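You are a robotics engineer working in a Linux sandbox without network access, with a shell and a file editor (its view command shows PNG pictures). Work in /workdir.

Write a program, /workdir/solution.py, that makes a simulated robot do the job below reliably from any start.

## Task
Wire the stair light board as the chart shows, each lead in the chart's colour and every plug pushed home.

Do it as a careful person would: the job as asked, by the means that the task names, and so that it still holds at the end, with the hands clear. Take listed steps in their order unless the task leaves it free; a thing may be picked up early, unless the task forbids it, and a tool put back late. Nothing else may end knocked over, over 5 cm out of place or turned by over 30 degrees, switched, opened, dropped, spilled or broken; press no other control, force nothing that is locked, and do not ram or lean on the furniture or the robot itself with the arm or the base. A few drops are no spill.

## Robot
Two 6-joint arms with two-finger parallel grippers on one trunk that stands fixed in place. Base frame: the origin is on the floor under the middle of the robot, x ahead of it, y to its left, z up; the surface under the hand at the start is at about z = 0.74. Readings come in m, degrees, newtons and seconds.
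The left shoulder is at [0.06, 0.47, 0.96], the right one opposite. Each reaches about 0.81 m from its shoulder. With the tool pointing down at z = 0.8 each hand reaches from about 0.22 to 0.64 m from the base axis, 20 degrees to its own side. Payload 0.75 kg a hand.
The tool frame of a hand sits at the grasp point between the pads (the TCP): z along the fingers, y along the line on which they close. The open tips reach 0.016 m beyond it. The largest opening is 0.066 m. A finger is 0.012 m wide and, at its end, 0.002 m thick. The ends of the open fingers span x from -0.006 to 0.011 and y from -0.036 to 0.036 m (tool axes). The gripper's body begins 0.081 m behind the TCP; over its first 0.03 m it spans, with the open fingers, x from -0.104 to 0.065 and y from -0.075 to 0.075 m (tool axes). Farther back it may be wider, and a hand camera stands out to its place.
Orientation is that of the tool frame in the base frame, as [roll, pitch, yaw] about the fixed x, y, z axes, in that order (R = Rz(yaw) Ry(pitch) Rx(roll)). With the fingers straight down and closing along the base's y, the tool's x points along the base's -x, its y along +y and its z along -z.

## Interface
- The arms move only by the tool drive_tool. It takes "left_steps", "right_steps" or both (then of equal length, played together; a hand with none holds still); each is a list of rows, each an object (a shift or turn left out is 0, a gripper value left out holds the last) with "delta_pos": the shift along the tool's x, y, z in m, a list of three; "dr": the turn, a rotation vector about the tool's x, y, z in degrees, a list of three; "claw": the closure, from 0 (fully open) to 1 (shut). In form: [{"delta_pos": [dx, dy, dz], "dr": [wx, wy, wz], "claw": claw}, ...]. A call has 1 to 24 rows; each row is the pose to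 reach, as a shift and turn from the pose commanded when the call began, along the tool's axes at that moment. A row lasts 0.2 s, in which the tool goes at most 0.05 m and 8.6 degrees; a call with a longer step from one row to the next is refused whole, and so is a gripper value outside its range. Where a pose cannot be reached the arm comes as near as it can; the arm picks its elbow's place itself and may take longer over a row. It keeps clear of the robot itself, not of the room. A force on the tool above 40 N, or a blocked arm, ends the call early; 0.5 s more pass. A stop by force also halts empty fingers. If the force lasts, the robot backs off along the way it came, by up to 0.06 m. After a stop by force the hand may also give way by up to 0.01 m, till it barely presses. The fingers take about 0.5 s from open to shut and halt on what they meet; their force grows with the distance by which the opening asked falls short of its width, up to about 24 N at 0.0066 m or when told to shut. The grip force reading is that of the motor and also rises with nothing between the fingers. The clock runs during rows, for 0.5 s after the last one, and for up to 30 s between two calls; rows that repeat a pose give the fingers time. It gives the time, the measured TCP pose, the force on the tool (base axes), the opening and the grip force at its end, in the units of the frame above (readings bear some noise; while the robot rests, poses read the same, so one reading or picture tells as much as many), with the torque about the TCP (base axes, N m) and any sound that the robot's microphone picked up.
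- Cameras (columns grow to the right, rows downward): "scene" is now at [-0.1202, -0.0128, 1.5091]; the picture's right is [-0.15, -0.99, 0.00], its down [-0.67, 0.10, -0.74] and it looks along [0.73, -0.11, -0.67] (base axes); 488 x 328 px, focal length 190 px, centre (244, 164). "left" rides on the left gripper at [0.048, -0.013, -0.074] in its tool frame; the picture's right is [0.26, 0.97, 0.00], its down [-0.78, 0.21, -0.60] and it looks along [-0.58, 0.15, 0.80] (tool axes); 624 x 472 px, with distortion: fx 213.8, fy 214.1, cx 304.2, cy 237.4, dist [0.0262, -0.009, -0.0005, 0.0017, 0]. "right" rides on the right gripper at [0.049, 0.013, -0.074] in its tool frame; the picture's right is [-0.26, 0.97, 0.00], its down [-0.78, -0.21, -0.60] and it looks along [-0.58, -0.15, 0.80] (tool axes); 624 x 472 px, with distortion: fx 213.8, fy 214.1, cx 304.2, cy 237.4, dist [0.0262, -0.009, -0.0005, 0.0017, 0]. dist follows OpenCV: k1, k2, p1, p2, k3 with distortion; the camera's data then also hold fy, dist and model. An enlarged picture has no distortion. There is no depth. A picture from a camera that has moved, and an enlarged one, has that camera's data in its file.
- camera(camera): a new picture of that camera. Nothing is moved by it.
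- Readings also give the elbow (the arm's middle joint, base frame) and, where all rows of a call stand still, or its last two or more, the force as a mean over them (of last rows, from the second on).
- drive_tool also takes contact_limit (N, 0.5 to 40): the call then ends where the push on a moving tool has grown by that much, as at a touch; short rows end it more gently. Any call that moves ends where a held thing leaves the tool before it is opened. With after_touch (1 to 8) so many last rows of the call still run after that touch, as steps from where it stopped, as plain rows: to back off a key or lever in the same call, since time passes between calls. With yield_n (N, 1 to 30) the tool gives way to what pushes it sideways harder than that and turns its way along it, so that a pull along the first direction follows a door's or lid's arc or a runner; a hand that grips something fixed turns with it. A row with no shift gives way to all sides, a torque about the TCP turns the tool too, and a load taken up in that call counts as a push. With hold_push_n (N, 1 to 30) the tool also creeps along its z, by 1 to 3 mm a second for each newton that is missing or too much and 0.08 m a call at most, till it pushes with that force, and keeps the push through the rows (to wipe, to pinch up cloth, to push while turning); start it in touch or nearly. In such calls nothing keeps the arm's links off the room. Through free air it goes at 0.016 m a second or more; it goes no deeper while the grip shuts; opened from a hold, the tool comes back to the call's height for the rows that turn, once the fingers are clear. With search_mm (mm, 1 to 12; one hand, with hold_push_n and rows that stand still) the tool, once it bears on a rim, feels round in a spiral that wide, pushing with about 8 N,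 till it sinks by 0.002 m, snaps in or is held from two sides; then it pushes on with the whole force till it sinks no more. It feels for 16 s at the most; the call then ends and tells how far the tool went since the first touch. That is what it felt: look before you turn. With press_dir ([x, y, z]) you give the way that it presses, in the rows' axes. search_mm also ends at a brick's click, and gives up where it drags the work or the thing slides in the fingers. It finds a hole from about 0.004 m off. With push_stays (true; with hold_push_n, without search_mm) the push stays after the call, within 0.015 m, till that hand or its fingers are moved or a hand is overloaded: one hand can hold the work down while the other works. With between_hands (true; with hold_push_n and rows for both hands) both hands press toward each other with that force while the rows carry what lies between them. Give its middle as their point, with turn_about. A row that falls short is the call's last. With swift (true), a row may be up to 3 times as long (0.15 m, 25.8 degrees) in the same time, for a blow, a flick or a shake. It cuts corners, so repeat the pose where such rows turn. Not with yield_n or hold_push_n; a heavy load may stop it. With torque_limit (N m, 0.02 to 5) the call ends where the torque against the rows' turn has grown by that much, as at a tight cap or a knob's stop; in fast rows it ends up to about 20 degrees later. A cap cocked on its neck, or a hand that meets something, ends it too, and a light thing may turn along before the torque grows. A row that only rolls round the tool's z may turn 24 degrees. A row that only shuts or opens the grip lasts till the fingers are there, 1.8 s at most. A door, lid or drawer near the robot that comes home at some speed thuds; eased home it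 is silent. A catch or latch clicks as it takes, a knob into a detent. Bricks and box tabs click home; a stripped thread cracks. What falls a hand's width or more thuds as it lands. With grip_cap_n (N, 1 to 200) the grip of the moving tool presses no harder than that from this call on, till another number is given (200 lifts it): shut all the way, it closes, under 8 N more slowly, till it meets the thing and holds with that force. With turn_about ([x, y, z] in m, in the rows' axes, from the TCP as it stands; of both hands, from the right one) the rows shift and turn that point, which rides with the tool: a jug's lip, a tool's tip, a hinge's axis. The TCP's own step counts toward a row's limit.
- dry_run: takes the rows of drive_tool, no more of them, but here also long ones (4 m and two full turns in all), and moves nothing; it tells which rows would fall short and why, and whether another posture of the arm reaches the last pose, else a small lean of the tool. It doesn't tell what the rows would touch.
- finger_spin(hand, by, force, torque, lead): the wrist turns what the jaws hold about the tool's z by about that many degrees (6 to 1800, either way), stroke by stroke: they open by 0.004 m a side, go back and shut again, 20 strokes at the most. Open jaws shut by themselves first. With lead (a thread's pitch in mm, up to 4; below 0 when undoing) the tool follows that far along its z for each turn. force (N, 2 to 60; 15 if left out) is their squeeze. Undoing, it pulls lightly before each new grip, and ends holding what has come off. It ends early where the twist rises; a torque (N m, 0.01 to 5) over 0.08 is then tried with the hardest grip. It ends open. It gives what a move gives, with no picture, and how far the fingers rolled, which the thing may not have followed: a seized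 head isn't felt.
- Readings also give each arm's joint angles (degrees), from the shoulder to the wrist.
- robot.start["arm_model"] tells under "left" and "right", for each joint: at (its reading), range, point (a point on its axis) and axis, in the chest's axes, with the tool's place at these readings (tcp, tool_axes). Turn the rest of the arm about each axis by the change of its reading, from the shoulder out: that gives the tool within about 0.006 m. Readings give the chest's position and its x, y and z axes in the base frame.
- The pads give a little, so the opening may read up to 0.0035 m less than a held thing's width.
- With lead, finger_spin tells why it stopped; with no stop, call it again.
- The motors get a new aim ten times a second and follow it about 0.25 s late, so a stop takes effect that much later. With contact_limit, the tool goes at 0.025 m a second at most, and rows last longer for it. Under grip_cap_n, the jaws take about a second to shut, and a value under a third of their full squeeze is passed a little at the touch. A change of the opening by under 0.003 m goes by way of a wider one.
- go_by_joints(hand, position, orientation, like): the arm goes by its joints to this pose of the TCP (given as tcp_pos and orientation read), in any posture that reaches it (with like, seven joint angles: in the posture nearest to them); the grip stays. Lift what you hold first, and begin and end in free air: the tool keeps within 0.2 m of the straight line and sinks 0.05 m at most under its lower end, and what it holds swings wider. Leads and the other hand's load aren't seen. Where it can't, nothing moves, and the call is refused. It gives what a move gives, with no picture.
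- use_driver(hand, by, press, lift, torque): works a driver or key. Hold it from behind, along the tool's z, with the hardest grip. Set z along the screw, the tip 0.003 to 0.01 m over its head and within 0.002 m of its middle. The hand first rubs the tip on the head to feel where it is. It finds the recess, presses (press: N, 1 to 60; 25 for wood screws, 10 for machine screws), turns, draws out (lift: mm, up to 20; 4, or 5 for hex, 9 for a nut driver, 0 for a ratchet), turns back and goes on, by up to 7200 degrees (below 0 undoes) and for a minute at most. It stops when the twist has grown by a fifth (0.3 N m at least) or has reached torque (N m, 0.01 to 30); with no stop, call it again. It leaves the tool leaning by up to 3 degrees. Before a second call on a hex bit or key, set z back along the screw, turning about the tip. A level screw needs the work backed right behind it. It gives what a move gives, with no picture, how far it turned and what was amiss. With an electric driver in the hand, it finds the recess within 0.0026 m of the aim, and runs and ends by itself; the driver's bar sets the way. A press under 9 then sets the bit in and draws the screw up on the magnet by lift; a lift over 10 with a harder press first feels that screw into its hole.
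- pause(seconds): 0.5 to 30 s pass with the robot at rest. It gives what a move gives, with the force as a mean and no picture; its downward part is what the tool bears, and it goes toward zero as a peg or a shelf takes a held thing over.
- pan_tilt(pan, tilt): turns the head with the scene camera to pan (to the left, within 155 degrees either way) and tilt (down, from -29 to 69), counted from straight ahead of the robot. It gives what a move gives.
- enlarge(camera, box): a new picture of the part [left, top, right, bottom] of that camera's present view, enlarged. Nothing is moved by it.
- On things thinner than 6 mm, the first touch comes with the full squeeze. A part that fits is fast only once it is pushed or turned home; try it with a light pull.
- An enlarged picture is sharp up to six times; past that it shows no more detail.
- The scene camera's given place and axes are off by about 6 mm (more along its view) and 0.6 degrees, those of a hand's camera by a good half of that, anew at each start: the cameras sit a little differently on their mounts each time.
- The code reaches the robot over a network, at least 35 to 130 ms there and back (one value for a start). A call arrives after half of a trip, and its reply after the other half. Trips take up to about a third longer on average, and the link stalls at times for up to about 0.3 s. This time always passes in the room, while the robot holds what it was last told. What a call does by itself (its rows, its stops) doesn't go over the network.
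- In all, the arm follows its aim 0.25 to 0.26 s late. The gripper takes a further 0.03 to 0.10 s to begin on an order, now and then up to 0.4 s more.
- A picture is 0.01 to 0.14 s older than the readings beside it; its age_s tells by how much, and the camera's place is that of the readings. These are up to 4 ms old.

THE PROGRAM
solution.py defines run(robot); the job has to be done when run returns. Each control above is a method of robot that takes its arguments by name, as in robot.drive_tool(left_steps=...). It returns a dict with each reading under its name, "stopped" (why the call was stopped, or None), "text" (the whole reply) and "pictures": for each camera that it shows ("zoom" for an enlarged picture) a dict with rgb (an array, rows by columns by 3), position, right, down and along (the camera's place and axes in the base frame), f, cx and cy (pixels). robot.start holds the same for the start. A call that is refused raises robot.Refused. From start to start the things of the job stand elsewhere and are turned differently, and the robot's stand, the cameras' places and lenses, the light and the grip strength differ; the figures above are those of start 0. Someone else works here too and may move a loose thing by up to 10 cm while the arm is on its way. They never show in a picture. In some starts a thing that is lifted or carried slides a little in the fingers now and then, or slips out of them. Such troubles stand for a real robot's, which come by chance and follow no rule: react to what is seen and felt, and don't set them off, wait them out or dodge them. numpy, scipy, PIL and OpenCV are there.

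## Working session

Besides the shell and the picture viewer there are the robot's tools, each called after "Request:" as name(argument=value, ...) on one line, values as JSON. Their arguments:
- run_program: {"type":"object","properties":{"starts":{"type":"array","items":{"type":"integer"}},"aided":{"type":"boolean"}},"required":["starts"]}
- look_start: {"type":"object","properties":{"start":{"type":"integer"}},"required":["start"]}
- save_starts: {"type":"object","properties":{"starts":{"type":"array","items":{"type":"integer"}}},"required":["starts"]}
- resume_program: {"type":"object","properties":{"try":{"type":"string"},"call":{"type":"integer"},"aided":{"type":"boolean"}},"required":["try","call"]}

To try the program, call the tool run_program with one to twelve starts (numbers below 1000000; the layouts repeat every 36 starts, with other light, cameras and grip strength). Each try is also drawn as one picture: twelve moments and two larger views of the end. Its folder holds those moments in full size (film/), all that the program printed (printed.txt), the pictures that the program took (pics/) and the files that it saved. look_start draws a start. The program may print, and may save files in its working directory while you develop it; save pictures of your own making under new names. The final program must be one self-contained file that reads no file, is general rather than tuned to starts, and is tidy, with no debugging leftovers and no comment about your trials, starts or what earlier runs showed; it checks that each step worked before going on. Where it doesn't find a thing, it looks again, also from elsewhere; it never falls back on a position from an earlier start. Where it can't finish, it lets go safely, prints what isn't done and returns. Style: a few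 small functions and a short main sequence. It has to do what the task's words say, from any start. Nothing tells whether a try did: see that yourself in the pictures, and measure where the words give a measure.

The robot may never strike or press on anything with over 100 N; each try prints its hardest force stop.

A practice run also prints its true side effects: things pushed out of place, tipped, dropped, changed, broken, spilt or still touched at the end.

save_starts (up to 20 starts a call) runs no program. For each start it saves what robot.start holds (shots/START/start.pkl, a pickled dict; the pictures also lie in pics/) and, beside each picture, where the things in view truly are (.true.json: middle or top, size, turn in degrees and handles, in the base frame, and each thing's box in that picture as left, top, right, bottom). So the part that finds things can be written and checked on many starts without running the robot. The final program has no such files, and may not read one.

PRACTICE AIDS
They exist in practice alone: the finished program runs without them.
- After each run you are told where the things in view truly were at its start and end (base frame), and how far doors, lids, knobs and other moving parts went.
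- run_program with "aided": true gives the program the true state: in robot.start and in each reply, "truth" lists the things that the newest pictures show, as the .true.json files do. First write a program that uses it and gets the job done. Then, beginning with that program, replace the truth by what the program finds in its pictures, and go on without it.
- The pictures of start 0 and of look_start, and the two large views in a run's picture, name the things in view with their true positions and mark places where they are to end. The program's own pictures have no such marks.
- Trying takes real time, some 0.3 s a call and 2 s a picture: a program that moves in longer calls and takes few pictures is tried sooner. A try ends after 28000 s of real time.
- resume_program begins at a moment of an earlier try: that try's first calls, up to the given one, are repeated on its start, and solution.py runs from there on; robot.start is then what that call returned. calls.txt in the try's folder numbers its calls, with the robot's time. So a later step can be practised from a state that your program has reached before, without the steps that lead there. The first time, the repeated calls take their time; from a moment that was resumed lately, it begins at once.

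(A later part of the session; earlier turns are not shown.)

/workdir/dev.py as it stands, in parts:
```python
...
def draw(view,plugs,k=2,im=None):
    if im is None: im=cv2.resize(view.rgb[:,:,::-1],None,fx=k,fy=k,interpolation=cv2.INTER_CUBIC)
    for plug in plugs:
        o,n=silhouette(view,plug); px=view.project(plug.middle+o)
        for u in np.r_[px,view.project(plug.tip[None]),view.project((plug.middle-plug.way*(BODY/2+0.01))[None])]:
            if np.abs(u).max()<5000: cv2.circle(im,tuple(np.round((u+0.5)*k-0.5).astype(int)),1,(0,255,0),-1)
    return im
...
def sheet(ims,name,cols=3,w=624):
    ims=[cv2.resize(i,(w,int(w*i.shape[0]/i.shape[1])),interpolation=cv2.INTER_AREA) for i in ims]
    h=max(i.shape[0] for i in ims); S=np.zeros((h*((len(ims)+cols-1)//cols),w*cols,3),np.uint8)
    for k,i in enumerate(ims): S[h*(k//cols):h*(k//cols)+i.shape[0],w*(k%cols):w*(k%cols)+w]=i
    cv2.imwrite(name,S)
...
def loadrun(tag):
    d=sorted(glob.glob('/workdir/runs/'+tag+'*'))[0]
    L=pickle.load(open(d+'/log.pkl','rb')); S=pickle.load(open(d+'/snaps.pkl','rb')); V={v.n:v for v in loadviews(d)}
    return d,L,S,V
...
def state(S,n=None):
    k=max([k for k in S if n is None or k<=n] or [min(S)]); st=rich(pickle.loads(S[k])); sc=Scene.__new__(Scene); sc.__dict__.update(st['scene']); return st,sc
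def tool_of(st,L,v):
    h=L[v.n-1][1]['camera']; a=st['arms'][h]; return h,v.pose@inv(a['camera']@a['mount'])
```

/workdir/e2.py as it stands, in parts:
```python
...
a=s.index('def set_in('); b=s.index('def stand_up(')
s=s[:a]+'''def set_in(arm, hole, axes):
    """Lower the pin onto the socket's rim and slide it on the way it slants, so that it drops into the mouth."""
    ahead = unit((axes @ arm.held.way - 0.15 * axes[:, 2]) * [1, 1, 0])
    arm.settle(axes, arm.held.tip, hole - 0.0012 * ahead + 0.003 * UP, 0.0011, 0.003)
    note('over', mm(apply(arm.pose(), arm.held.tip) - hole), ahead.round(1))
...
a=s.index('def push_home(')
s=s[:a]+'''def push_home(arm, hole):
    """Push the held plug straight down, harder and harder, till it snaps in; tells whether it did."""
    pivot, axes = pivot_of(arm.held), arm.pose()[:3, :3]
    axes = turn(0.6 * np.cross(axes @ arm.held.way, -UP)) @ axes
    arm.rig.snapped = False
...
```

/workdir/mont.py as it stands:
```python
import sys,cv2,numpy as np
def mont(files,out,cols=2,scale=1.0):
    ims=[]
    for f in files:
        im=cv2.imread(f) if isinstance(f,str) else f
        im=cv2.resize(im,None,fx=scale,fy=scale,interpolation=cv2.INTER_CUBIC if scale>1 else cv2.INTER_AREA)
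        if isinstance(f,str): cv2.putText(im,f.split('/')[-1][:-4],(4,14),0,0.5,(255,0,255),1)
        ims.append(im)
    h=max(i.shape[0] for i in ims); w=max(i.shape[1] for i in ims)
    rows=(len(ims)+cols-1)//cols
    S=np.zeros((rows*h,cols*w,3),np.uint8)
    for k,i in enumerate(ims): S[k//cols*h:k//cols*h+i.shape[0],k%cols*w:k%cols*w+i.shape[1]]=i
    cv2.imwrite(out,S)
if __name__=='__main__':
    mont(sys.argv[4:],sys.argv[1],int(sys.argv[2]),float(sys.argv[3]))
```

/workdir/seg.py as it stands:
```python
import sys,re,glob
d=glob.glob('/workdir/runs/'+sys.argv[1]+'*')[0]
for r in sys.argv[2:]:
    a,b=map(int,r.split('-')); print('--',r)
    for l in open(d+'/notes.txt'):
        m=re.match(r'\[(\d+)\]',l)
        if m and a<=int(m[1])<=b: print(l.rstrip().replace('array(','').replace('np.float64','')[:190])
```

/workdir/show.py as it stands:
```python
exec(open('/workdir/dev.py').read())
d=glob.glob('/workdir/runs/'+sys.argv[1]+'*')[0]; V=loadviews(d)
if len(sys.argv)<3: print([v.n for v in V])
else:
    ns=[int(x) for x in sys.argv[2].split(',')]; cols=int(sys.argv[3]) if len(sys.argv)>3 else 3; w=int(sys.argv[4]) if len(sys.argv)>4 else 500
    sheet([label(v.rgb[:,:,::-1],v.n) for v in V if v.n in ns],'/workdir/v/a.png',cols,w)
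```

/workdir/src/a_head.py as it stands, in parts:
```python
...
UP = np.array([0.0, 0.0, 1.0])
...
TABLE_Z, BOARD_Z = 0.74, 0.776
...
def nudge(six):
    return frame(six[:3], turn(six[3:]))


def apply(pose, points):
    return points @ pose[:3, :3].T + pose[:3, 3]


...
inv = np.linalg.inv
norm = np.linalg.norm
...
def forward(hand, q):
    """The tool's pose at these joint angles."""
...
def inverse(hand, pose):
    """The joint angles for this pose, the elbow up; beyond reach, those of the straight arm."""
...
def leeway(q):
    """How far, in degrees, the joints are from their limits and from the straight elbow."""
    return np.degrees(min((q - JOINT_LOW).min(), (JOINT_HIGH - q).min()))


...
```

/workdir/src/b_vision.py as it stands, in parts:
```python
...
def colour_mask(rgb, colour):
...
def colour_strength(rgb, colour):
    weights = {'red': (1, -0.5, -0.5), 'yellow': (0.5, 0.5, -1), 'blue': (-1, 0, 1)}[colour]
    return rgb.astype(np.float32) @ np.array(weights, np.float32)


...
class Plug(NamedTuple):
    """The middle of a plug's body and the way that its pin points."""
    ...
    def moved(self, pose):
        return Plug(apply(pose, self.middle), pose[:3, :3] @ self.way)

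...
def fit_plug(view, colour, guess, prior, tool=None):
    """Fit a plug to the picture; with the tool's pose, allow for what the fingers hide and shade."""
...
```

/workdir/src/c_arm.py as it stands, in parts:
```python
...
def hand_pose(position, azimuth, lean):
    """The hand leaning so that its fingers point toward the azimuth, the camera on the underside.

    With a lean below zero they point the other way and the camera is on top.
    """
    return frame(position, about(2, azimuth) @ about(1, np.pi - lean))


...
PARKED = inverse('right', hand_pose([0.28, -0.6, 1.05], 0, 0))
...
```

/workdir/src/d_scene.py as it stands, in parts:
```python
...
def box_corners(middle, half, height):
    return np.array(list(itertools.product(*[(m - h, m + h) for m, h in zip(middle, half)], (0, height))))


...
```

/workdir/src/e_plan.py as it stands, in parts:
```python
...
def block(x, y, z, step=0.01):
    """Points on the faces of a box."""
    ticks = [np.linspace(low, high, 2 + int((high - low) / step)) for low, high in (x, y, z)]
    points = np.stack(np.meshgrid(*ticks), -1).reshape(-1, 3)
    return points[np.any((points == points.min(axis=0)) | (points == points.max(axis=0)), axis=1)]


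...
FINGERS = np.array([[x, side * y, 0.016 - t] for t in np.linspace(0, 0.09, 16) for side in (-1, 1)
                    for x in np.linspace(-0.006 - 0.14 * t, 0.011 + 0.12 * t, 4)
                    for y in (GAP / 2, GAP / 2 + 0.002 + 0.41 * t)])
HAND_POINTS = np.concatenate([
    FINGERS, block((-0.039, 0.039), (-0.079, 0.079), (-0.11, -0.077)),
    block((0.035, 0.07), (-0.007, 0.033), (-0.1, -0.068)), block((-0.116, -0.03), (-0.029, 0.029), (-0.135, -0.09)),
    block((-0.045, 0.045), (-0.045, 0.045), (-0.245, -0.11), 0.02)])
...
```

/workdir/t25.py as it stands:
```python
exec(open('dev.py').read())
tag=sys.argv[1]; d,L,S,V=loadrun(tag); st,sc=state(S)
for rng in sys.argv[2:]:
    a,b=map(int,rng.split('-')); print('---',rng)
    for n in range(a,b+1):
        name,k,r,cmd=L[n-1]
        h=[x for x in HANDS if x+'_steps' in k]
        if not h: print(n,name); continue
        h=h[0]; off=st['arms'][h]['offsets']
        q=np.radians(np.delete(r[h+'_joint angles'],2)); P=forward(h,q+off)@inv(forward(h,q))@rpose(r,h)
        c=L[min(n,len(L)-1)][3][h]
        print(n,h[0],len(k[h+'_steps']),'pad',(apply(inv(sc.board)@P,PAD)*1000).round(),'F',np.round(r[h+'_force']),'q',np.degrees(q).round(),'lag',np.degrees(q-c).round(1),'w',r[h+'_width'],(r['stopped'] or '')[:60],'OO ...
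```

```bash
cd /workdir; python3 seg.py 022_start22 50-80 | head -24;  python3 seg.py 022_start8 50-80 | head -24
```

```text
-- 50-80
[52] at grasp [0.2 0.4 0. ]
[53] gripped 0.0108 [ 7.6 -0.  11.8] th 80 piv [ 5.2 -0.4]
[55] 88.6 [([  61.,  -39., -191.]), 11)]
[56] 89.7 [([  38.,   77., -183.]), 19)]
[57] 90.7 [([  46.,   35., -193.]), 8)]
[58] 91.8 [([  49.,   17., -194.]), 4)]
[59] 92.8 [([  50.,    6., -194.]), 3)]
[60] 93.9 [([  50.,    2., -195.]), 4)]
[61] 95.0 [([  49.,    2., -194.]), 4)]
[62] 96.0 [([  49.,    2., -194.]), 4)]
[63] 97.1 [([  49.,    2., -194.]), 4)]
[64] 98.2 [([  49.,    1., -194.]), 4)]
[65] 99.2 [([  49.,    1., -194.]), 4)]
[66] 100.3 [([  49.,    1., -194.]), 4)]
[67] 101.4 [([  49.,    1., -193.]), 4)]
[68] 102.4 [([  49.,    1., -193.]), 4)]
[69] 103.5 [([  49.,    1., -193.]), 4)]
[70] 104.5 [([  49.,    1., -193.]), 4)]
[71] 105.6 [([  49.,    1., -193.]), 4)]
[72] 106.7 [([  49.,    1., -193.]), 4)]
[73] 107.7 [([  49.,    1., -192.]), 4)]
[74] 108.8 [([  49.,    1., -192.]), 4)]
[75] 109.9 [([  49.,    1., -192.]), 4)]
-- 50-80
[50] 78.8 [([  43.,   49., -186.]), 5)]
[51] 79.9 [([  47.,   26., -190.]), 1)]
[52] 81.0 [([  47.,   17., -190.]), 3)]
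[53] 82.0 [([  46.,   12., -190.]), 4)]
[54] 83.1 [([  46.,   12., -190.]), 4)]
[55] 84.2 [([  46.,   12., -190.]), 4)]
[56] 85.3 [([  46.,   12., -191.]), 4)]
[57] 86.4 [([  46.,   12., -191.]), 4)]
[58] 87.4 [([  46.,   12., -191.]), 4)]
[59] 88.5 [([  46.,   12., -191.]), 4)]
[60] 89.6 [([  46.,   12., -191.]), 4)]
[61] 90.7 [([  46.,   12., -191.]), 4)]
[62] 91.8 [([  46.,   12., -191.]), 4)]
[63] 92.8 [([  46.,   12., -191.]), 4)]
[64] 93.9 [([  46.,   12., -191.]), 4)]
[65] 95.0 [([  47.,   12., -192.]), 4)]
[66] 96.1 [([  47.,   12., -192.]), 4)]
[67] 97.2 [([  47.,   12., -192.]), 4)]
[68] 98.3 [([  47.,   12., -192.]), 4)]
[69] 99.3 [([  47.,   12., -192.]), 4)]
[70] 100.4 [([  47.,   12., -192.]), 4)]
[71] 101.5 [([  47.,   12., -192.]), 4)]
[72] CRASH Traceback (most recent call last):
```

```bash
cd /workdir; python3 seg.py 021_start0 230-300 ; python3 t25.py 021_start0 236-248 256-262
```

```text
-- 230-300
[230] snap 7 loose 5 standing 5 home t 332.9
[230] LANDED ([ -13.9, -130.7,  -29. ]), (194.0), (-86.0))
[230] LAY AGAIN 1.8 left [0.512 0.058 0.79 ] th40 g90 (0.1) -> downstairs COM b40 sw0 (1.7) L[-35. -43.]
[233] locate [ 1.3 -0.4  0.2] [-0.  0. -1.] 0.97 TRUE d[-0. -3. -1.] z0.789 tilt 1/0
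[235] at grasp [-1.1  0.3  0.4]
[236] gripped 0.0106 [ 6.7 -0.  13.3] th 40 piv [4.9 1.4]
[237] pull 0 [-0.3  0.1  0.1] [9.4, -9.8, -9.7]
[238] pull 12 [-1.1  0.2  0.8] [11.6, -10.6, -21.3]
[239] pull 22 [-0.8 -0.1  1.8] [12.8, -11.8, -29.1]
[240] pull 27 [-0.8 -0.1  2.1] [14.3, -12.9, -32.0]
[241] pull 30 [-0.7 -0.   2.6] [14.9, -11.7, -34.9]
[241] TROUBLE the plug does not come out
[242] STOPPED stopped in row 1 (left hand): the arm was blocked; the commanded pose is now the measured one
[242] pull 0 [0.1 0.  0.2] [-2.1, 1.7, -0.4]
[243] pull 4 [-0.3  0.5  0.5] [11.5, -10.4, -19.6]
[244] pull 10 [-0.6  0.7  0.7] [14.3, -12.6, -25.9]
[245] pull 14 [-0.6  0.5  1. ] [14.8, -12.8, -28.3]
[252] snap 7 loose 5 standing 4 home t 364.4
[252] PRESS 0.3 left [0.512 0.058 0.79 ] th40 g90 (0.3)
[255] locate [ 1.3 -0.3  3.3] [-0. -0. -1.] 0.98 TRUE d[-0. -3. -1.] z0.792 tilt 1/0
[261] at grasp [-5.4  1.1 -3.9]
[261] TROUBLE the fingers did not get round the plug
[265] snap 7 loose 5 standing 4 home t 382.6
[265] PRESS 0.3 left [0.512 0.058 0.79 ] th40 g90 (0.3)
[268] locate [1.2 0.4 3.3] [-0.   -0.01 -1.  ] 0.97 TRUE d[-0. -2. -1.] z0.792 tilt 1/1
[275] at grasp [-4.  -0.6 -4.1]
[275] TROUBLE the fingers did not get round the plug
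[276] STOPPED stopped in row 5 (left hand): the force on the tool passed its limit at 40 N (the readings are from after the stop); the commanded pose is now the measured one
[280] snap 7 loose 5 standing 4 home t 405.1
[280] PRESS 0.3 left [0.512 0.058 0.79 ] th45 g90 (0.3)
[284] locate [ 2.  -0.5  4. ] [-0.04  0.01 -1.  ] 0.97 TRUE d[-0. -3. -0.] z0.792 tilt 1/2
[286] locate [ 0.3  0.1 -0.8] [-0.06  0.03 -1.  ] 0.88 TRUE d[-0. -3. -1.] z0.792 tilt 1/4
[288] locate [-0.4 -0.3  0.1] [-0.04  0.   -1.  ] 0.98 TRUE d[-1. -3. -1.] z0.792 tilt 1/2
[291] at grasp [-0.1 -1.  -0. ]
[292] gripped 0.0105 [ 5.5 -0.  13.9] th 35 piv [4.5 0.5]
[293] push 1 [ 1.6 -0.9 22.8] 10.7 [8.1, -8.2, -6.1] TRUE d[-1. -4. -1.] z0.792 tilt 1/1
[294] push 4 [ 1.9 -1.  22.6] 10.9 [3.6, -3.4, 7.1] TRUE d[-0. -4. -1.] z0.792 tilt 2/1
[295] push 8 [ 2.2 -1.  21.9] 11.7 [1.2, 0.3, 10.2] TRUE d[-0. -4. -1.] z0.791 tilt 2/0
[296] push 11 [ 1.9 -0.7 19.4] 14.1 [-0.3, -0.4, 12.2] TRUE d[ 0. -3. -2.] z0.789 tilt 1/0
[297] push 14 [ 2.  -0.8 19.1] 14.4 [-3.3, 2.2, 18.9] TRUE d[-0. -4. -2.] z0.789 tilt 1/0
[298] push 17 [ 2.1 -0.8 19.1] 14.4 [-9.8, 8.2, 22.5] TRUE d[-0. -4. -2.] z0.789 tilt 1/0
[299] push 20 [ 2.2 -1.  19.1] 14.4 [-2.7, 3.0, 25.8] TRUE d[-0. -4. -2.] z0.789 tilt 1/0
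[300] push 23 [ 2.5 -0.9 18.6] 14.9 [-3.8, 2.8, 30.3] TRUE d[ 0. -4. -1.] z0.788 tilt 2/0
--- 236-248
236 l 1 pad [-129.   24.   20.] F [-6.  4.  4.] q [41. 41. 87.  4. 13. -6.] lag [ 0.1  0.5  0.5  1.2  0.3 -1.6] w 0.0106  
237 l 1 pad [-129.   24.   20.] F [  9. -10. -10.] q [41. 41. 87.  4. 13. -5.] lag [ 0.1  2.5 -0.  -0.4 -0.5  0.5] w 0.0106  
238 l 2 pad [-129.   23.   21.] F [ 12. -11. -21.] q [41. 41. 86.  4. 14. -6.] lag [ 0.1  4.4  0.6  0.1  0.4 -0.3] w 0.0105  
239 l 2 pad [-129.   23.   22.] F [ 13. -12. -29.] q [41. 41. 86.  4. 14. -5.] lag [ 0.2  6.1  1.4 -0.6  0.7  0.6] w 0.0105  
240 l 1 pad [-129.   23.   22.] F [ 14. -13. -32.] q [41. 41. 86.  4. 14. -6.] lag [ 0.2  6.9  1.6  0.5  0.8 -0.9] w 0.0105  
241 l 1 pad [-129.   23.   23.] F [ 15. -12. -35.] q [41. 41. 86.  3. 15. -4.] lag [ 0.1  7.5  1.7 -0.8  1.2  1.1] w 0.0105  
242 l 3 pad [-129.   24.   23.] F [-2.  2. -0.] q [41. 41. 86.  4. 15. -5.] lag [0. 0. 0. 0. 0. 0.] w 0.0105 stopped in row 1 (left hand): the arm was blocked; the comma 
243 l 2 pad [-129.   23.   23.] F [ 12. -10. -20.] q [41. 41. 86.  3. 15. -4.] lag [ 0.1  3.1  0.3 -0.5 -0.2  0.9] w 0.0107  
244 l 1 pad [-129.   23.   23.] F [ 14. -13. -26.] q [41. 41. 86.  3. 15. -4.] lag [-0.1  4.1  0.7  0.1 -0.1  0.4] w 0.0107  
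245 l 1 pad [-129.   23.   24.] F [ 15. -13. -28.] q [41. 41. 86.  3. 15. -3.] lag [-0.   4.6  0.9 -0.9  0.2  1.1] w 0.0105  
246 l 3 pad [-130.   23.   24.] F [  3.  -2. -13.] q [41. 41. 86.  2. 16. -2.] lag [ 0.   1.2  0.2 -0.9  0.1  1.4] w 0.0105  
247 l 1 pad [-130.   23.   24.] F [-3.  2.  1.] q [41. 41. 86.  2. 16. -2.] lag [ 0.   1.2  0.2 -0.7  0.1  1.3] w 0.0204  
248 l 3 pad [-149.    5.   75.] F [ 7. -6. -4.] q [41. 31. 94.  2. 16. -2.] lag [-0.1  1.  -0.6 -0.2  0.   0.2] w 0.0204  
--- 256-262
256 l 3 pad [-138.   20.   39.] F [-7.  4.  3.] q [ 36.  38.  88.  45.  19. -59.] lag [-0.1 -0.8  0.8  0.4 -0.3 -0.2] w 0.0204  
257 l 1 pad [-137.   19.   34.] F [-7.  6.  2.] q [ 36.  39.  88.  44.  20. -58.] lag [-0.1 -0.8  0.5  0.5 -0.1 -0.4] w 0.0204  
258 l 2 pad [-130.   22.   22.] F [-6.  6.  3.] q [ 37.  42.  85.  44.  20. -58.] lag [-0.2 -0.6  0.4  0.7  0.5 -0.6] w 0.0204  
259 l 3 pad [-128.   25.   30.] F [ 6. -4. -7.] q [ 37.  41.  85.  44.  19. -58.] lag [-0.1  1.2 -0.1  0.9  0.1 -0.6] w 0.0204  
260 l 1 pad [-127.   25.   31.] F [-3.  1. -0.] q [ 37.  41.  85.  44.  19. -58.] lag [ 0.2 -0.2  0.6  1.7 -0.4 -1.3] w 0.0204  
261 l 1 pad [-129.   25.   30.] F [-5.  3.  2.] q [ 37.  41.  85.  42.  20. -56.] lag [ 0.2 -0.7  0.4  0.4 -0.4 -0.1] w 0.0204  
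262 l 21 pad [-686. -176.  267.] F [5. 3. 2.] q [-33. -22. 114.   4.  87. -35.] lag [-1.4 -0.   1.   1.5 -0.7 -1.3] w 0.0204  
```

```bash
cd /workdir; cat > t26.py <<'E'
exec(open('dev.py').read())
d,L,S,V=loadrun('021_start22'); st,sc=state(S); cam=st['arms']['right']['camera']
pts=box_corners((0.435,0),(0.25,0.29),0.13)+BOARD_Z*UP
eye=np.array([-0.12,0,1.5])
res=[]
for x,y,z in itertools.product((0.2,0.26,0.32),(-0.48,-0.54,-0.6),(1.05,1.12)):
  for az,lean,roll in itertools.product(range(0,91,15),range(0,61,10),range(-90,91,30)):
    P=hand_pose([x,y,z],np.radians(az),np.radians(lean))@nudge([0,0,0,0,0,np.radians(roll)])
    q=inverse('right',P)
    if leeway(q)<12: continue
    loc=apply(inv(P@cam),pts); px=213.8*loc[:,:2]/np.maximum(loc[:,2:],1e-3)+[304,237]
    if px[:,0].min()<10 or px[:,0].max()>614 or px[:,1].min()<10 or px[:,1].max()>200: continue
    H=apply(P,HAND_POINTS); sh=eye+(H-eye)*(0.74-eye[2])/(H[:,2:]-eye[2])
    if sh[:,1].max()>-0.64: continue
    res.append((norm((q-PARKED)*[1,1,1,1.3,1,0.7]),x,y,z,az,lean,roll,np.degrees(q).round(),px.min(0).round(),px.max(0).round()))
for r in sorted(res,key=lambda r:r[0])[:8]: print(r)
print(np.degrees(PARKED))
F=apply(inv(cam),FINGERS); px=213.8*F[:,:2]/np.maximum(F[:,2:],1e-3)+[304,237]; print(px[:,1].min())
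E
python3 t26.py
```

```text
(np.float64(1.9577041907261665), 0.32, -0.6, 1.12, 60, 60, -30, array([ -58.,   -5.,  104.,   54.,  109., -143.]), array([231.,  15.]), array([532., 191.]))
(np.float64(2.0148934873359616), 0.32, -0.6, 1.05, 75, 60, -30, array([ -54.,    5.,  105.,   46.,  110., -159.]), array([161.,  38.]), array([443., 197.]))
[-30.5792 -19.6134 112.0842   0.      87.5292 -30.5792]
180.1158780457976
```

```bash
cd /workdir; cat > t26.py <<'E'
exec(open('dev.py').read())
d,L,S,V=loadrun('021_start22'); st,sc=state(S); cam=st['arms']['right']['camera']
pts=block((0.2,0.68),(-0.29,0.29),(0.776,0.89),0.08)
eye=np.array([-0.12,0,1.5])
def proj(loc): return 213.8*loc[:,:2]/np.maximum(loc[:,2:],1e-2)+[304,237]
hull=cv2.convexHull(proj(apply(inv(cam),FINGERS)).astype(np.float32))
res=[]
for x,y,z in itertools.product((0.2,0.26,0.32),(-0.48,-0.54,-0.6),(1.05,1.12,1.19)):
  for az,lean,roll in itertools.product(range(0,91,15),range(0,61,10),range(-180,180,20)):
    P=hand_pose([x,y,z],np.radians(az),np.radians(lean))@nudge([0,0,0,0,0,np.radians(roll)])
    q=inverse('right',P)
    if leeway(q)<12 or norm(forward('right',q)[:3,3]-P[:3,3])>0.001: continue
    px=proj(apply(inv(P@cam),pts))
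    if px[:,0].min()<5 or px[:,0].max()>619 or px[:,1].min()<5 or px[:,1].max()>467: continue
    if max(cv2.pointPolygonTest(hull,tuple(map(float,p)),False) for p in px)>0: continue
    H=apply(P,HAND_POINTS); sh=eye+(H-eye)*(0.74-eye[2])/(H[:,2:]-eye[2])
    if sh[:,1].max()>-0.62: continue
    res.append((round(norm((q-PARKED)*[1,1,1,1.3,1,0.5]),2),x,y,z,az,lean,roll,np.degrees(q).round(),px.min(0).round(),px.max(0).round()))
for r in sorted(res,key=lambda r:r[0])[:12]: print(r)
E
python3 t26.py
```

```text
(np.float64(1.58), 0.32, -0.54, 1.05, 75, 60, -20, array([ -48.,   -3.,  115.,   49.,  104., -147.]), array([147.,  15.]), array([453., 180.]))
(np.float64(1.59), 0.26, -0.54, 1.05, 75, 60, -20, array([ -57.,  -10.,  123.,   43.,  110., -153.]), array([120.,  20.]), array([403., 179.]))
(np.float64(1.61), 0.26, -0.6, 1.05, 45, 60, -180, array([-73., -14., 126.,  51., 100.,  56.]), array([48.,  6.]), array([332., 233.]))
(np.float64(1.63), 0.32, -0.6, 1.05, 45, 60, -180, array([-61.,  -9., 122.,  56.,  92.,  62.]), array([30., 17.]), array([318., 256.]))
(np.float64(1.63), 0.32, -0.6, 1.05, 75, 60, -20, array([ -54.,    5.,  105.,   46.,  110., -149.]), array([174.,  50.]), array([435., 182.]))
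(np.float64(1.74), 0.32, -0.6, 1.19, 45, 60, 160, array([-61., -13.,  99.,  60., 106.,  66.]), array([24., 15.]), array([317., 243.]))
(np.float64(1.75), 0.32, -0.6, 1.12, 45, 60, -40, array([ -61.,  -13.,  112.,   57.,   99., -146.]), array([285.,  49.]), array([597., 222.]))
(np.float64(1.76), 0.32, -0.6, 1.12, 60, 60, -40, array([ -58.,   -5.,  104.,   54.,  109., -153.]), array([234.,  29.]), array([508., 204.]))
(np.float64(1.81), 0.2, -0.6, 1.05, 45, 60, -20, array([ -86.,  -16.,  128.,   44.,  109., -152.]), array([258.,  24.]), array([490., 185.]))
(np.float64(1.81), 0.26, -0.54, 1.12, 45, 60, -40, array([ -68.,  -29.,  125.,   56.,  106., -147.]), array([251.,   8.]), array([557., 213.]))
(np.float64(1.82), 0.26, -0.6, 1.12, 45, 60, -40, array([ -73.,  -17.,  116.,   54.,  109., -152.]), array([267.,  53.]), array([535., 217.]))
```

```bash
cd /workdir; python3 seg.py 021_start22 154-175 477-500; python3 seg.py 021_start7 109-140; python3 seg.py 021_start16 246-254;  python3 seg.py 021_start0 588-603; python3 show.py 021_start22 157,477,480 3 520; cp v/a.png v/b.png; python3 show.py 021_start0 591,601 3 520; python3 -c "
import cv2,numpy as np
cv2.imwrite('v/a.png',np.vstack([cv2.imread('v/b.png'),cv2.imread('v/a.png')]))"
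```

```text
-- 154-175
[154] snap 9 loose 3 standing 3 home t 226.3
[154] LANDED ([-96.9,  41.9,   6. ]), (155.0), (-139.0))
[154] PLAN 3.4 left [0.428 0.033 0.782] th90 g8 (1.6) -> downstairs 2 b55 sw0 (0.4)
[157] locate [-0.5  0.2  0.2] [-0.64  0.77 -0.01] 0.99 TRUE d[-3. -0. -0.] z0.782 tilt 90/89
[162] at grasp [-3.7  0.2 -6.2]
[162] TROUBLE the fingers did not get round the plug
[166] snap 9 loose 3 standing 3 home t 244.5
[166] LANDED ([-96.8,  41.9,   6. ]), (155.0), (-140.0))
[166] PLAN 4.0 left [0.429 0.033 0.782] th100 g8 (1.3) -> downstairs 2 b55 sw0 (0.4)
[169] locate [ 0.2 -0.   0.3] [-0.64  0.77 -0.02] 1.0 TRUE d[-2. -1. -0.] z0.782 tilt 90/89
[174] at grasp [-5.1 -0.1 -4.6]
[174] TROUBLE the fingers did not get round the plug
-- 477-500
[477] snap 2 loose 10 standing 10 home t 679.8
[477] PLAN 5.7 right [ 0.516 -0.479  0.746] th80 g0 (0.2) -> supply N b40 sw0 (3.7) L[-55.  -2.]
[480] locate [-5.  -3.1 -3.8] [-0.98 -0.21 -0.01] 0.98 TRUE d[  9. -42.  -4.] z0.746 tilt 90/90
[480] TROUBLE the fingers cannot get at the blue plug
[484] snap 2 loose 10 standing 10 home t 693.6
[484] PLAN 6.2 right [ 0.516 -0.479  0.746] th70 g8 (1.5) -> supply N b40 sw0 (3.7) L[-55.  -2.]
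[487] locate [-5.  -3.1 -3. ] [-0.98 -0.21 -0.  ] 0.88 TRUE d[  9. -42.  -3.] z0.746 tilt 90/90
[495] at grasp [ -7.2  12.8 -12.2]
[495] TROUBLE the fingers did not get round the plug
[499] snap 2 loose 10 standing 10 home t 717.0
[499] PLAN 7.0 right [ 0.507 -0.439  0.746] th90 g0 (0.5) -> supply N b40 sw0 (3.7) L[-55.  -2.]
-- 109-140
[109] snap 10 loose 2 standing 2 home t 153.6
[109] PLAN 6.5 left [0.583 0.376 0.746] th100 g16 (2.0) -> downstairs 2 b55 sw0 (2.2) L[45. -7.]
[112] locate [-1.8  1.2 -1.2] [-0.98  0.21 -0.02] 0.98 TRUE d[-3.  2. -1.] z0.746 tilt 90/89
[114] locate [-0.  -0.   0.5] [-0.98  0.21 -0.01] 1.0 TRUE d[-3.  2. -1.] z0.746 tilt 90/89
[116] locate [ 0.1 -0.2 -0.4] [-0.98  0.2  -0.02] 0.99 TRUE d[-3.  2. -1.] z0.746 tilt 90/89
[116] TROUBLE the yellow plug looks different from each side
[120] snap 10 loose 2 standing 2 home t 175.5
[120] PLAN 8.4 left [0.583 0.377 0.746] th100 g16 (4.0) -> downstairs 2 b55 sw0 (2.2) L[45. -7.]
[123] locate [-1.6  1.1 -1.3] [-0.98  0.21 -0.02] 0.99 TRUE d[-3.  2. -1.] z0.746 tilt 90/89
[125] locate [ 0.2 -0.2  0.6] [-0.98  0.21 -0.01] 1.0 TRUE d[-3.  2. -1.] z0.746 tilt 90/89
[127] locate [-0.2 -0.1 -0.3] [-0.98  0.21 -0.02] 0.99 TRUE d[-3.  2. -1.] z0.746 tilt 90/89
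[127] TROUBLE the yellow plug looks different from each side
[131] snap 10 loose 2 standing 2 home t 192.3
[131] PLAN 10.4 left [0.583 0.376 0.746] th100 g16 (5.9) -> downstairs 2 b55 sw0 (2.2) L[45. -7.]
[134] locate [-1.6  1.3 -1. ] [-0.98  0.21 -0.02] 0.98 TRUE d[-3.  2. -1.] z0.746 tilt 90/89
[137] at grasp [ 0.5 -0.8 -0.9]
[138] gripped 0.0106 [ 9.   0.  13.2] th 100 piv [ 5.9 -3.8]
-- 246-254
[246] snap 6 loose 6 standing 6 home t 373.1
[246] PLAN 5.1 left [0.377 0.368 0.746] th60 g0 (0.6) -> fuse OUT b40 sw-15 (4.0) L[-47.   6.]
[249] locate [-2.1 -1.   0.2] [-1.    0.01  0.01] 0.92 TRUE d[-2.  2.  0.] z0.746 tilt 90/90
[254] at grasp [-2.7  0.1 -2.3]
[254] TROUBLE the fingers did not get round the plug
-- 588-603
[588] snap 3 loose 9 standing 9 home t 816.7
[588] PLAN 3.7 right [ 0.429 -0.457  0.746] th60 g0 (0.6) -> lamp N b45 sw0 (2.8) L[ -0. -23.]
[591] locate [-1.4 -1.2 -2. ] [-1.    0.06  0.  ] 0.96 TRUE d[-4. -2. -2.] z0.746 tilt 90/90
[594] at grasp [ 0.3 -0.9 -0.4]
[595] gripped 0.0106 [ 4.4  0.  15.1] th 60 piv [ 4. -3.]
[598] hang ([[[  31.,  -57., -189.])], [[  50.,  -10., -195.])]], 'mate side', (-41.7), 'trail', (20.0))
[601] held [ 4.9  0.6 16.3] th 60 piv [ 5.  -3.8] [0.39, 0.4, 0.32, 0.31, 0.25, 0.35, 0.29, 0.26, 0.11, 0.29, 0.14, 0.25, 0.28, -0.03, 0.18, 0.23, 0.2, 0.12] TRUE d[-43.  51.  21.] z0.789 ti
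[601] TROUBLE the blue plug was not made out between the fingers
[602] pull 0 [-1.4 -0.1  6.3] [-0.6, 0.1, -6.4]
[603] pull 4 [ 1.9  2.  18.5] [-0.2, -1.9, -7.1]
[603] PUT DOWN 3.9 right [ 0.44  -0.092  0.781] th60 g0 (0.6)
```

View /workdir/v/a.png

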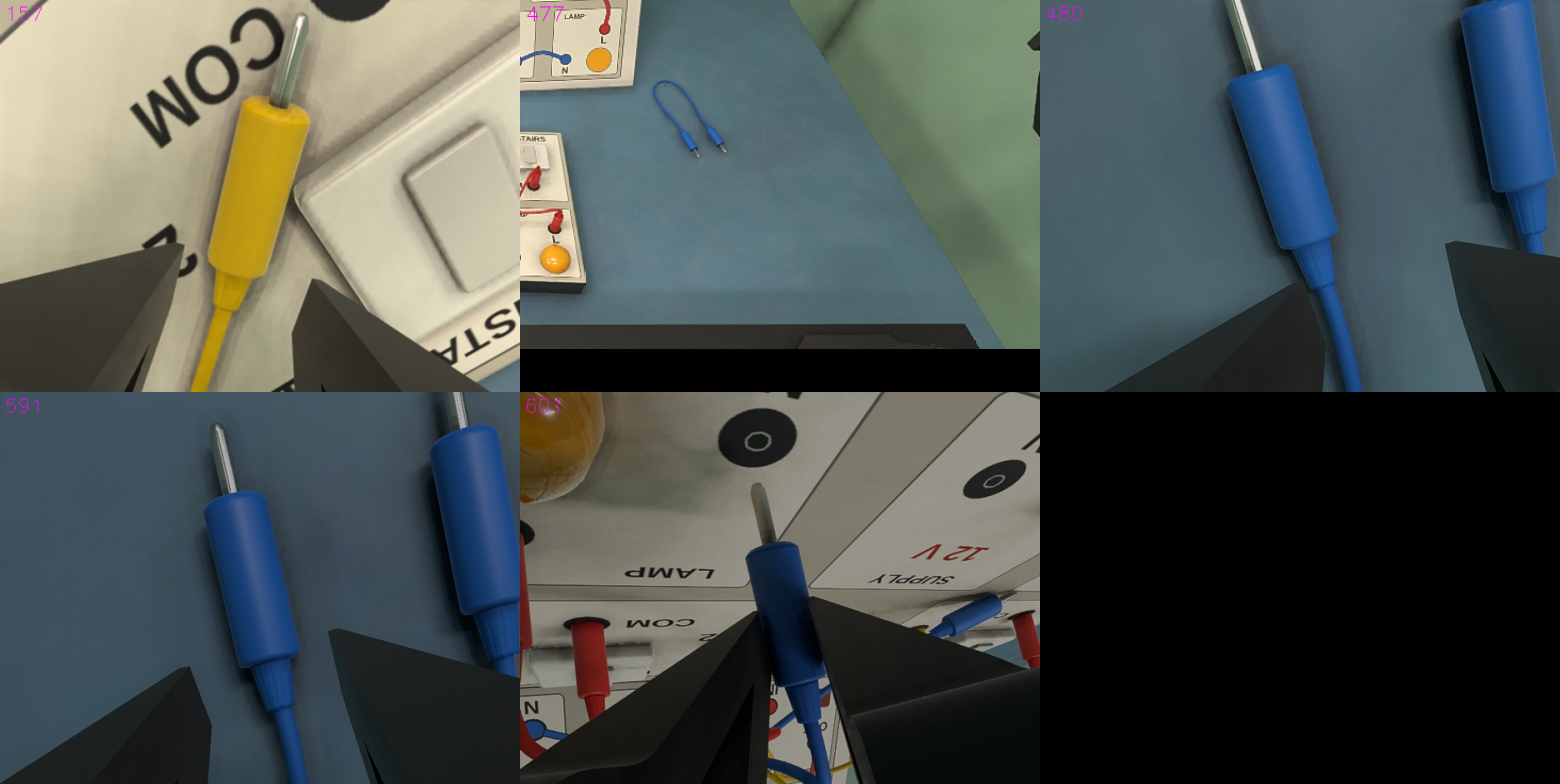

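```bash
cd /workdir; cat > t27.py <<'E'
exec(open('dev.py').read())
d,L,S,V=loadrun('021_start0'); st,sc=state(S); v=V[601]; h,tool=tool_of(st,L,v)
th=np.radians(60); g=Plug(np.array([4.4,0,15.1])/1000,np.array([np.sin(th),0,np.cos(th)]))
def prior(fit):
    held = fit.moved(inv(tool))
    return [held.middle[1] / 0.001, held.way[1] / 0.02, np.cross(g.way, held.way)[1] / 0.04, np.cross(g.way, held.middle - g.middle)[1] / 0.0006]
fit,share=fit_plug(v,'blue',g.moved(tool),prior,tool); print(share,fit.moved(inv(tool)))
im=draw(v,[fit]); m=cv2.resize(colour_mask(v.rgb,'blue')*255,None,fx=2,fy=2)
s=colour_strength(v.rgb,'blue')*180/(v.rgb.max(axis=2)+np.float32(30)); s=cv2.resize(np.clip(s*2,0,255).astype(np.uint8),None,fx=2,fy=2)
sheet([i[250:900,450:950] for i in (im,cv2.merge([m]*3),cv2.merge([s]*3))],'v/a.png',3,500)
for y in (180,220,260,300): print(y,v.rgb[y,296:372:6].tolist())
E
python3 t27.py; python3 t25.py 021_start16 250-254
```

```text
0.39215686274509803 Plug(middle=array([0.0049, 0.0006, 0.0163]), way=array([ 0.866, -0.008,  0.5  ]))
180 [[34, 32, 24], [24, 28, 33], [53, 59, 66], [30, 39, 52], [59, 68, 78], [111, 113, 113], [125, 121, 103], [126, 121, 106], [126, 121, 106], [125, 122, 107], [124, 121, 106], [127, 122, 107], [125, 122, 107]]
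220 [[13, 28, 47], [11, 28, 47], [12, 30, 53], [10, 31, 58], [12, 36, 66], [15, 40, 74], [20, 45, 85], [31, 55, 97], [125, 120, 105], [126, 121, 106], [132, 131, 117], [151, 149, 139], [149, 147, 136]]
260 [[9, 24, 43], [12, 27, 46], [10, 25, 44], [8, 24, 41], [6, 21, 40], [6, 21, 40], [5, 17, 35], [2, 12, 29], [2, 13, 27], [31, 32, 30], [34, 33, 29], [35, 34, 30], [35, 34, 30]]
300 [[1, 2, 6], [0, 5, 14], [3, 17, 36], [6, 22, 45], [6, 23, 49], [7, 24, 45], [5, 19, 38], [2, 14, 32], [2, 8, 21], [1, 4, 12], [0, 0, 1], [28, 31, 29], [29, 30, 28]]
--- 250-254
250 l 3 pad [-385.  104.  -13.] F [ 1. -1.  2.] q [12. 39. 96. 10. 74.  8.] lag [-0.3  0.5 -0.1  0.1  0.  -0.1] w 0.0195  
251 l 2 pad [-385.   97.  -25.] F [ 2. -1.  3.] q [13. 40. 98. 10. 71.  8.] lag [-0.3  0.3 -0.3  0.1  0.3  0.2] w 0.0195  
252 l 1 pad [-385.   96.  -27.] F [-2.  1.  3.] q [13. 40. 98. 10. 71.  8.] lag [ 0.2  0.4 -0.1  0.1  0.4  0.2] w 0.0195  
253 l 2 pad [-385.  100.  -27.] F [-0. -0. -5.] q [13. 40. 98. 10. 71.  7.] lag [ 0.3  1.9  0.1 -0.   0.3  0.1] w 0.0195  
254 l 1 pad [-385.  101.  -26.] F [ 4. -1. -5.] q [13. 40. 98. 10. 71.  7.] lag [ 0.2  1.9 -0.4 -0.2  0.1  0. ] w 0.0195  
```

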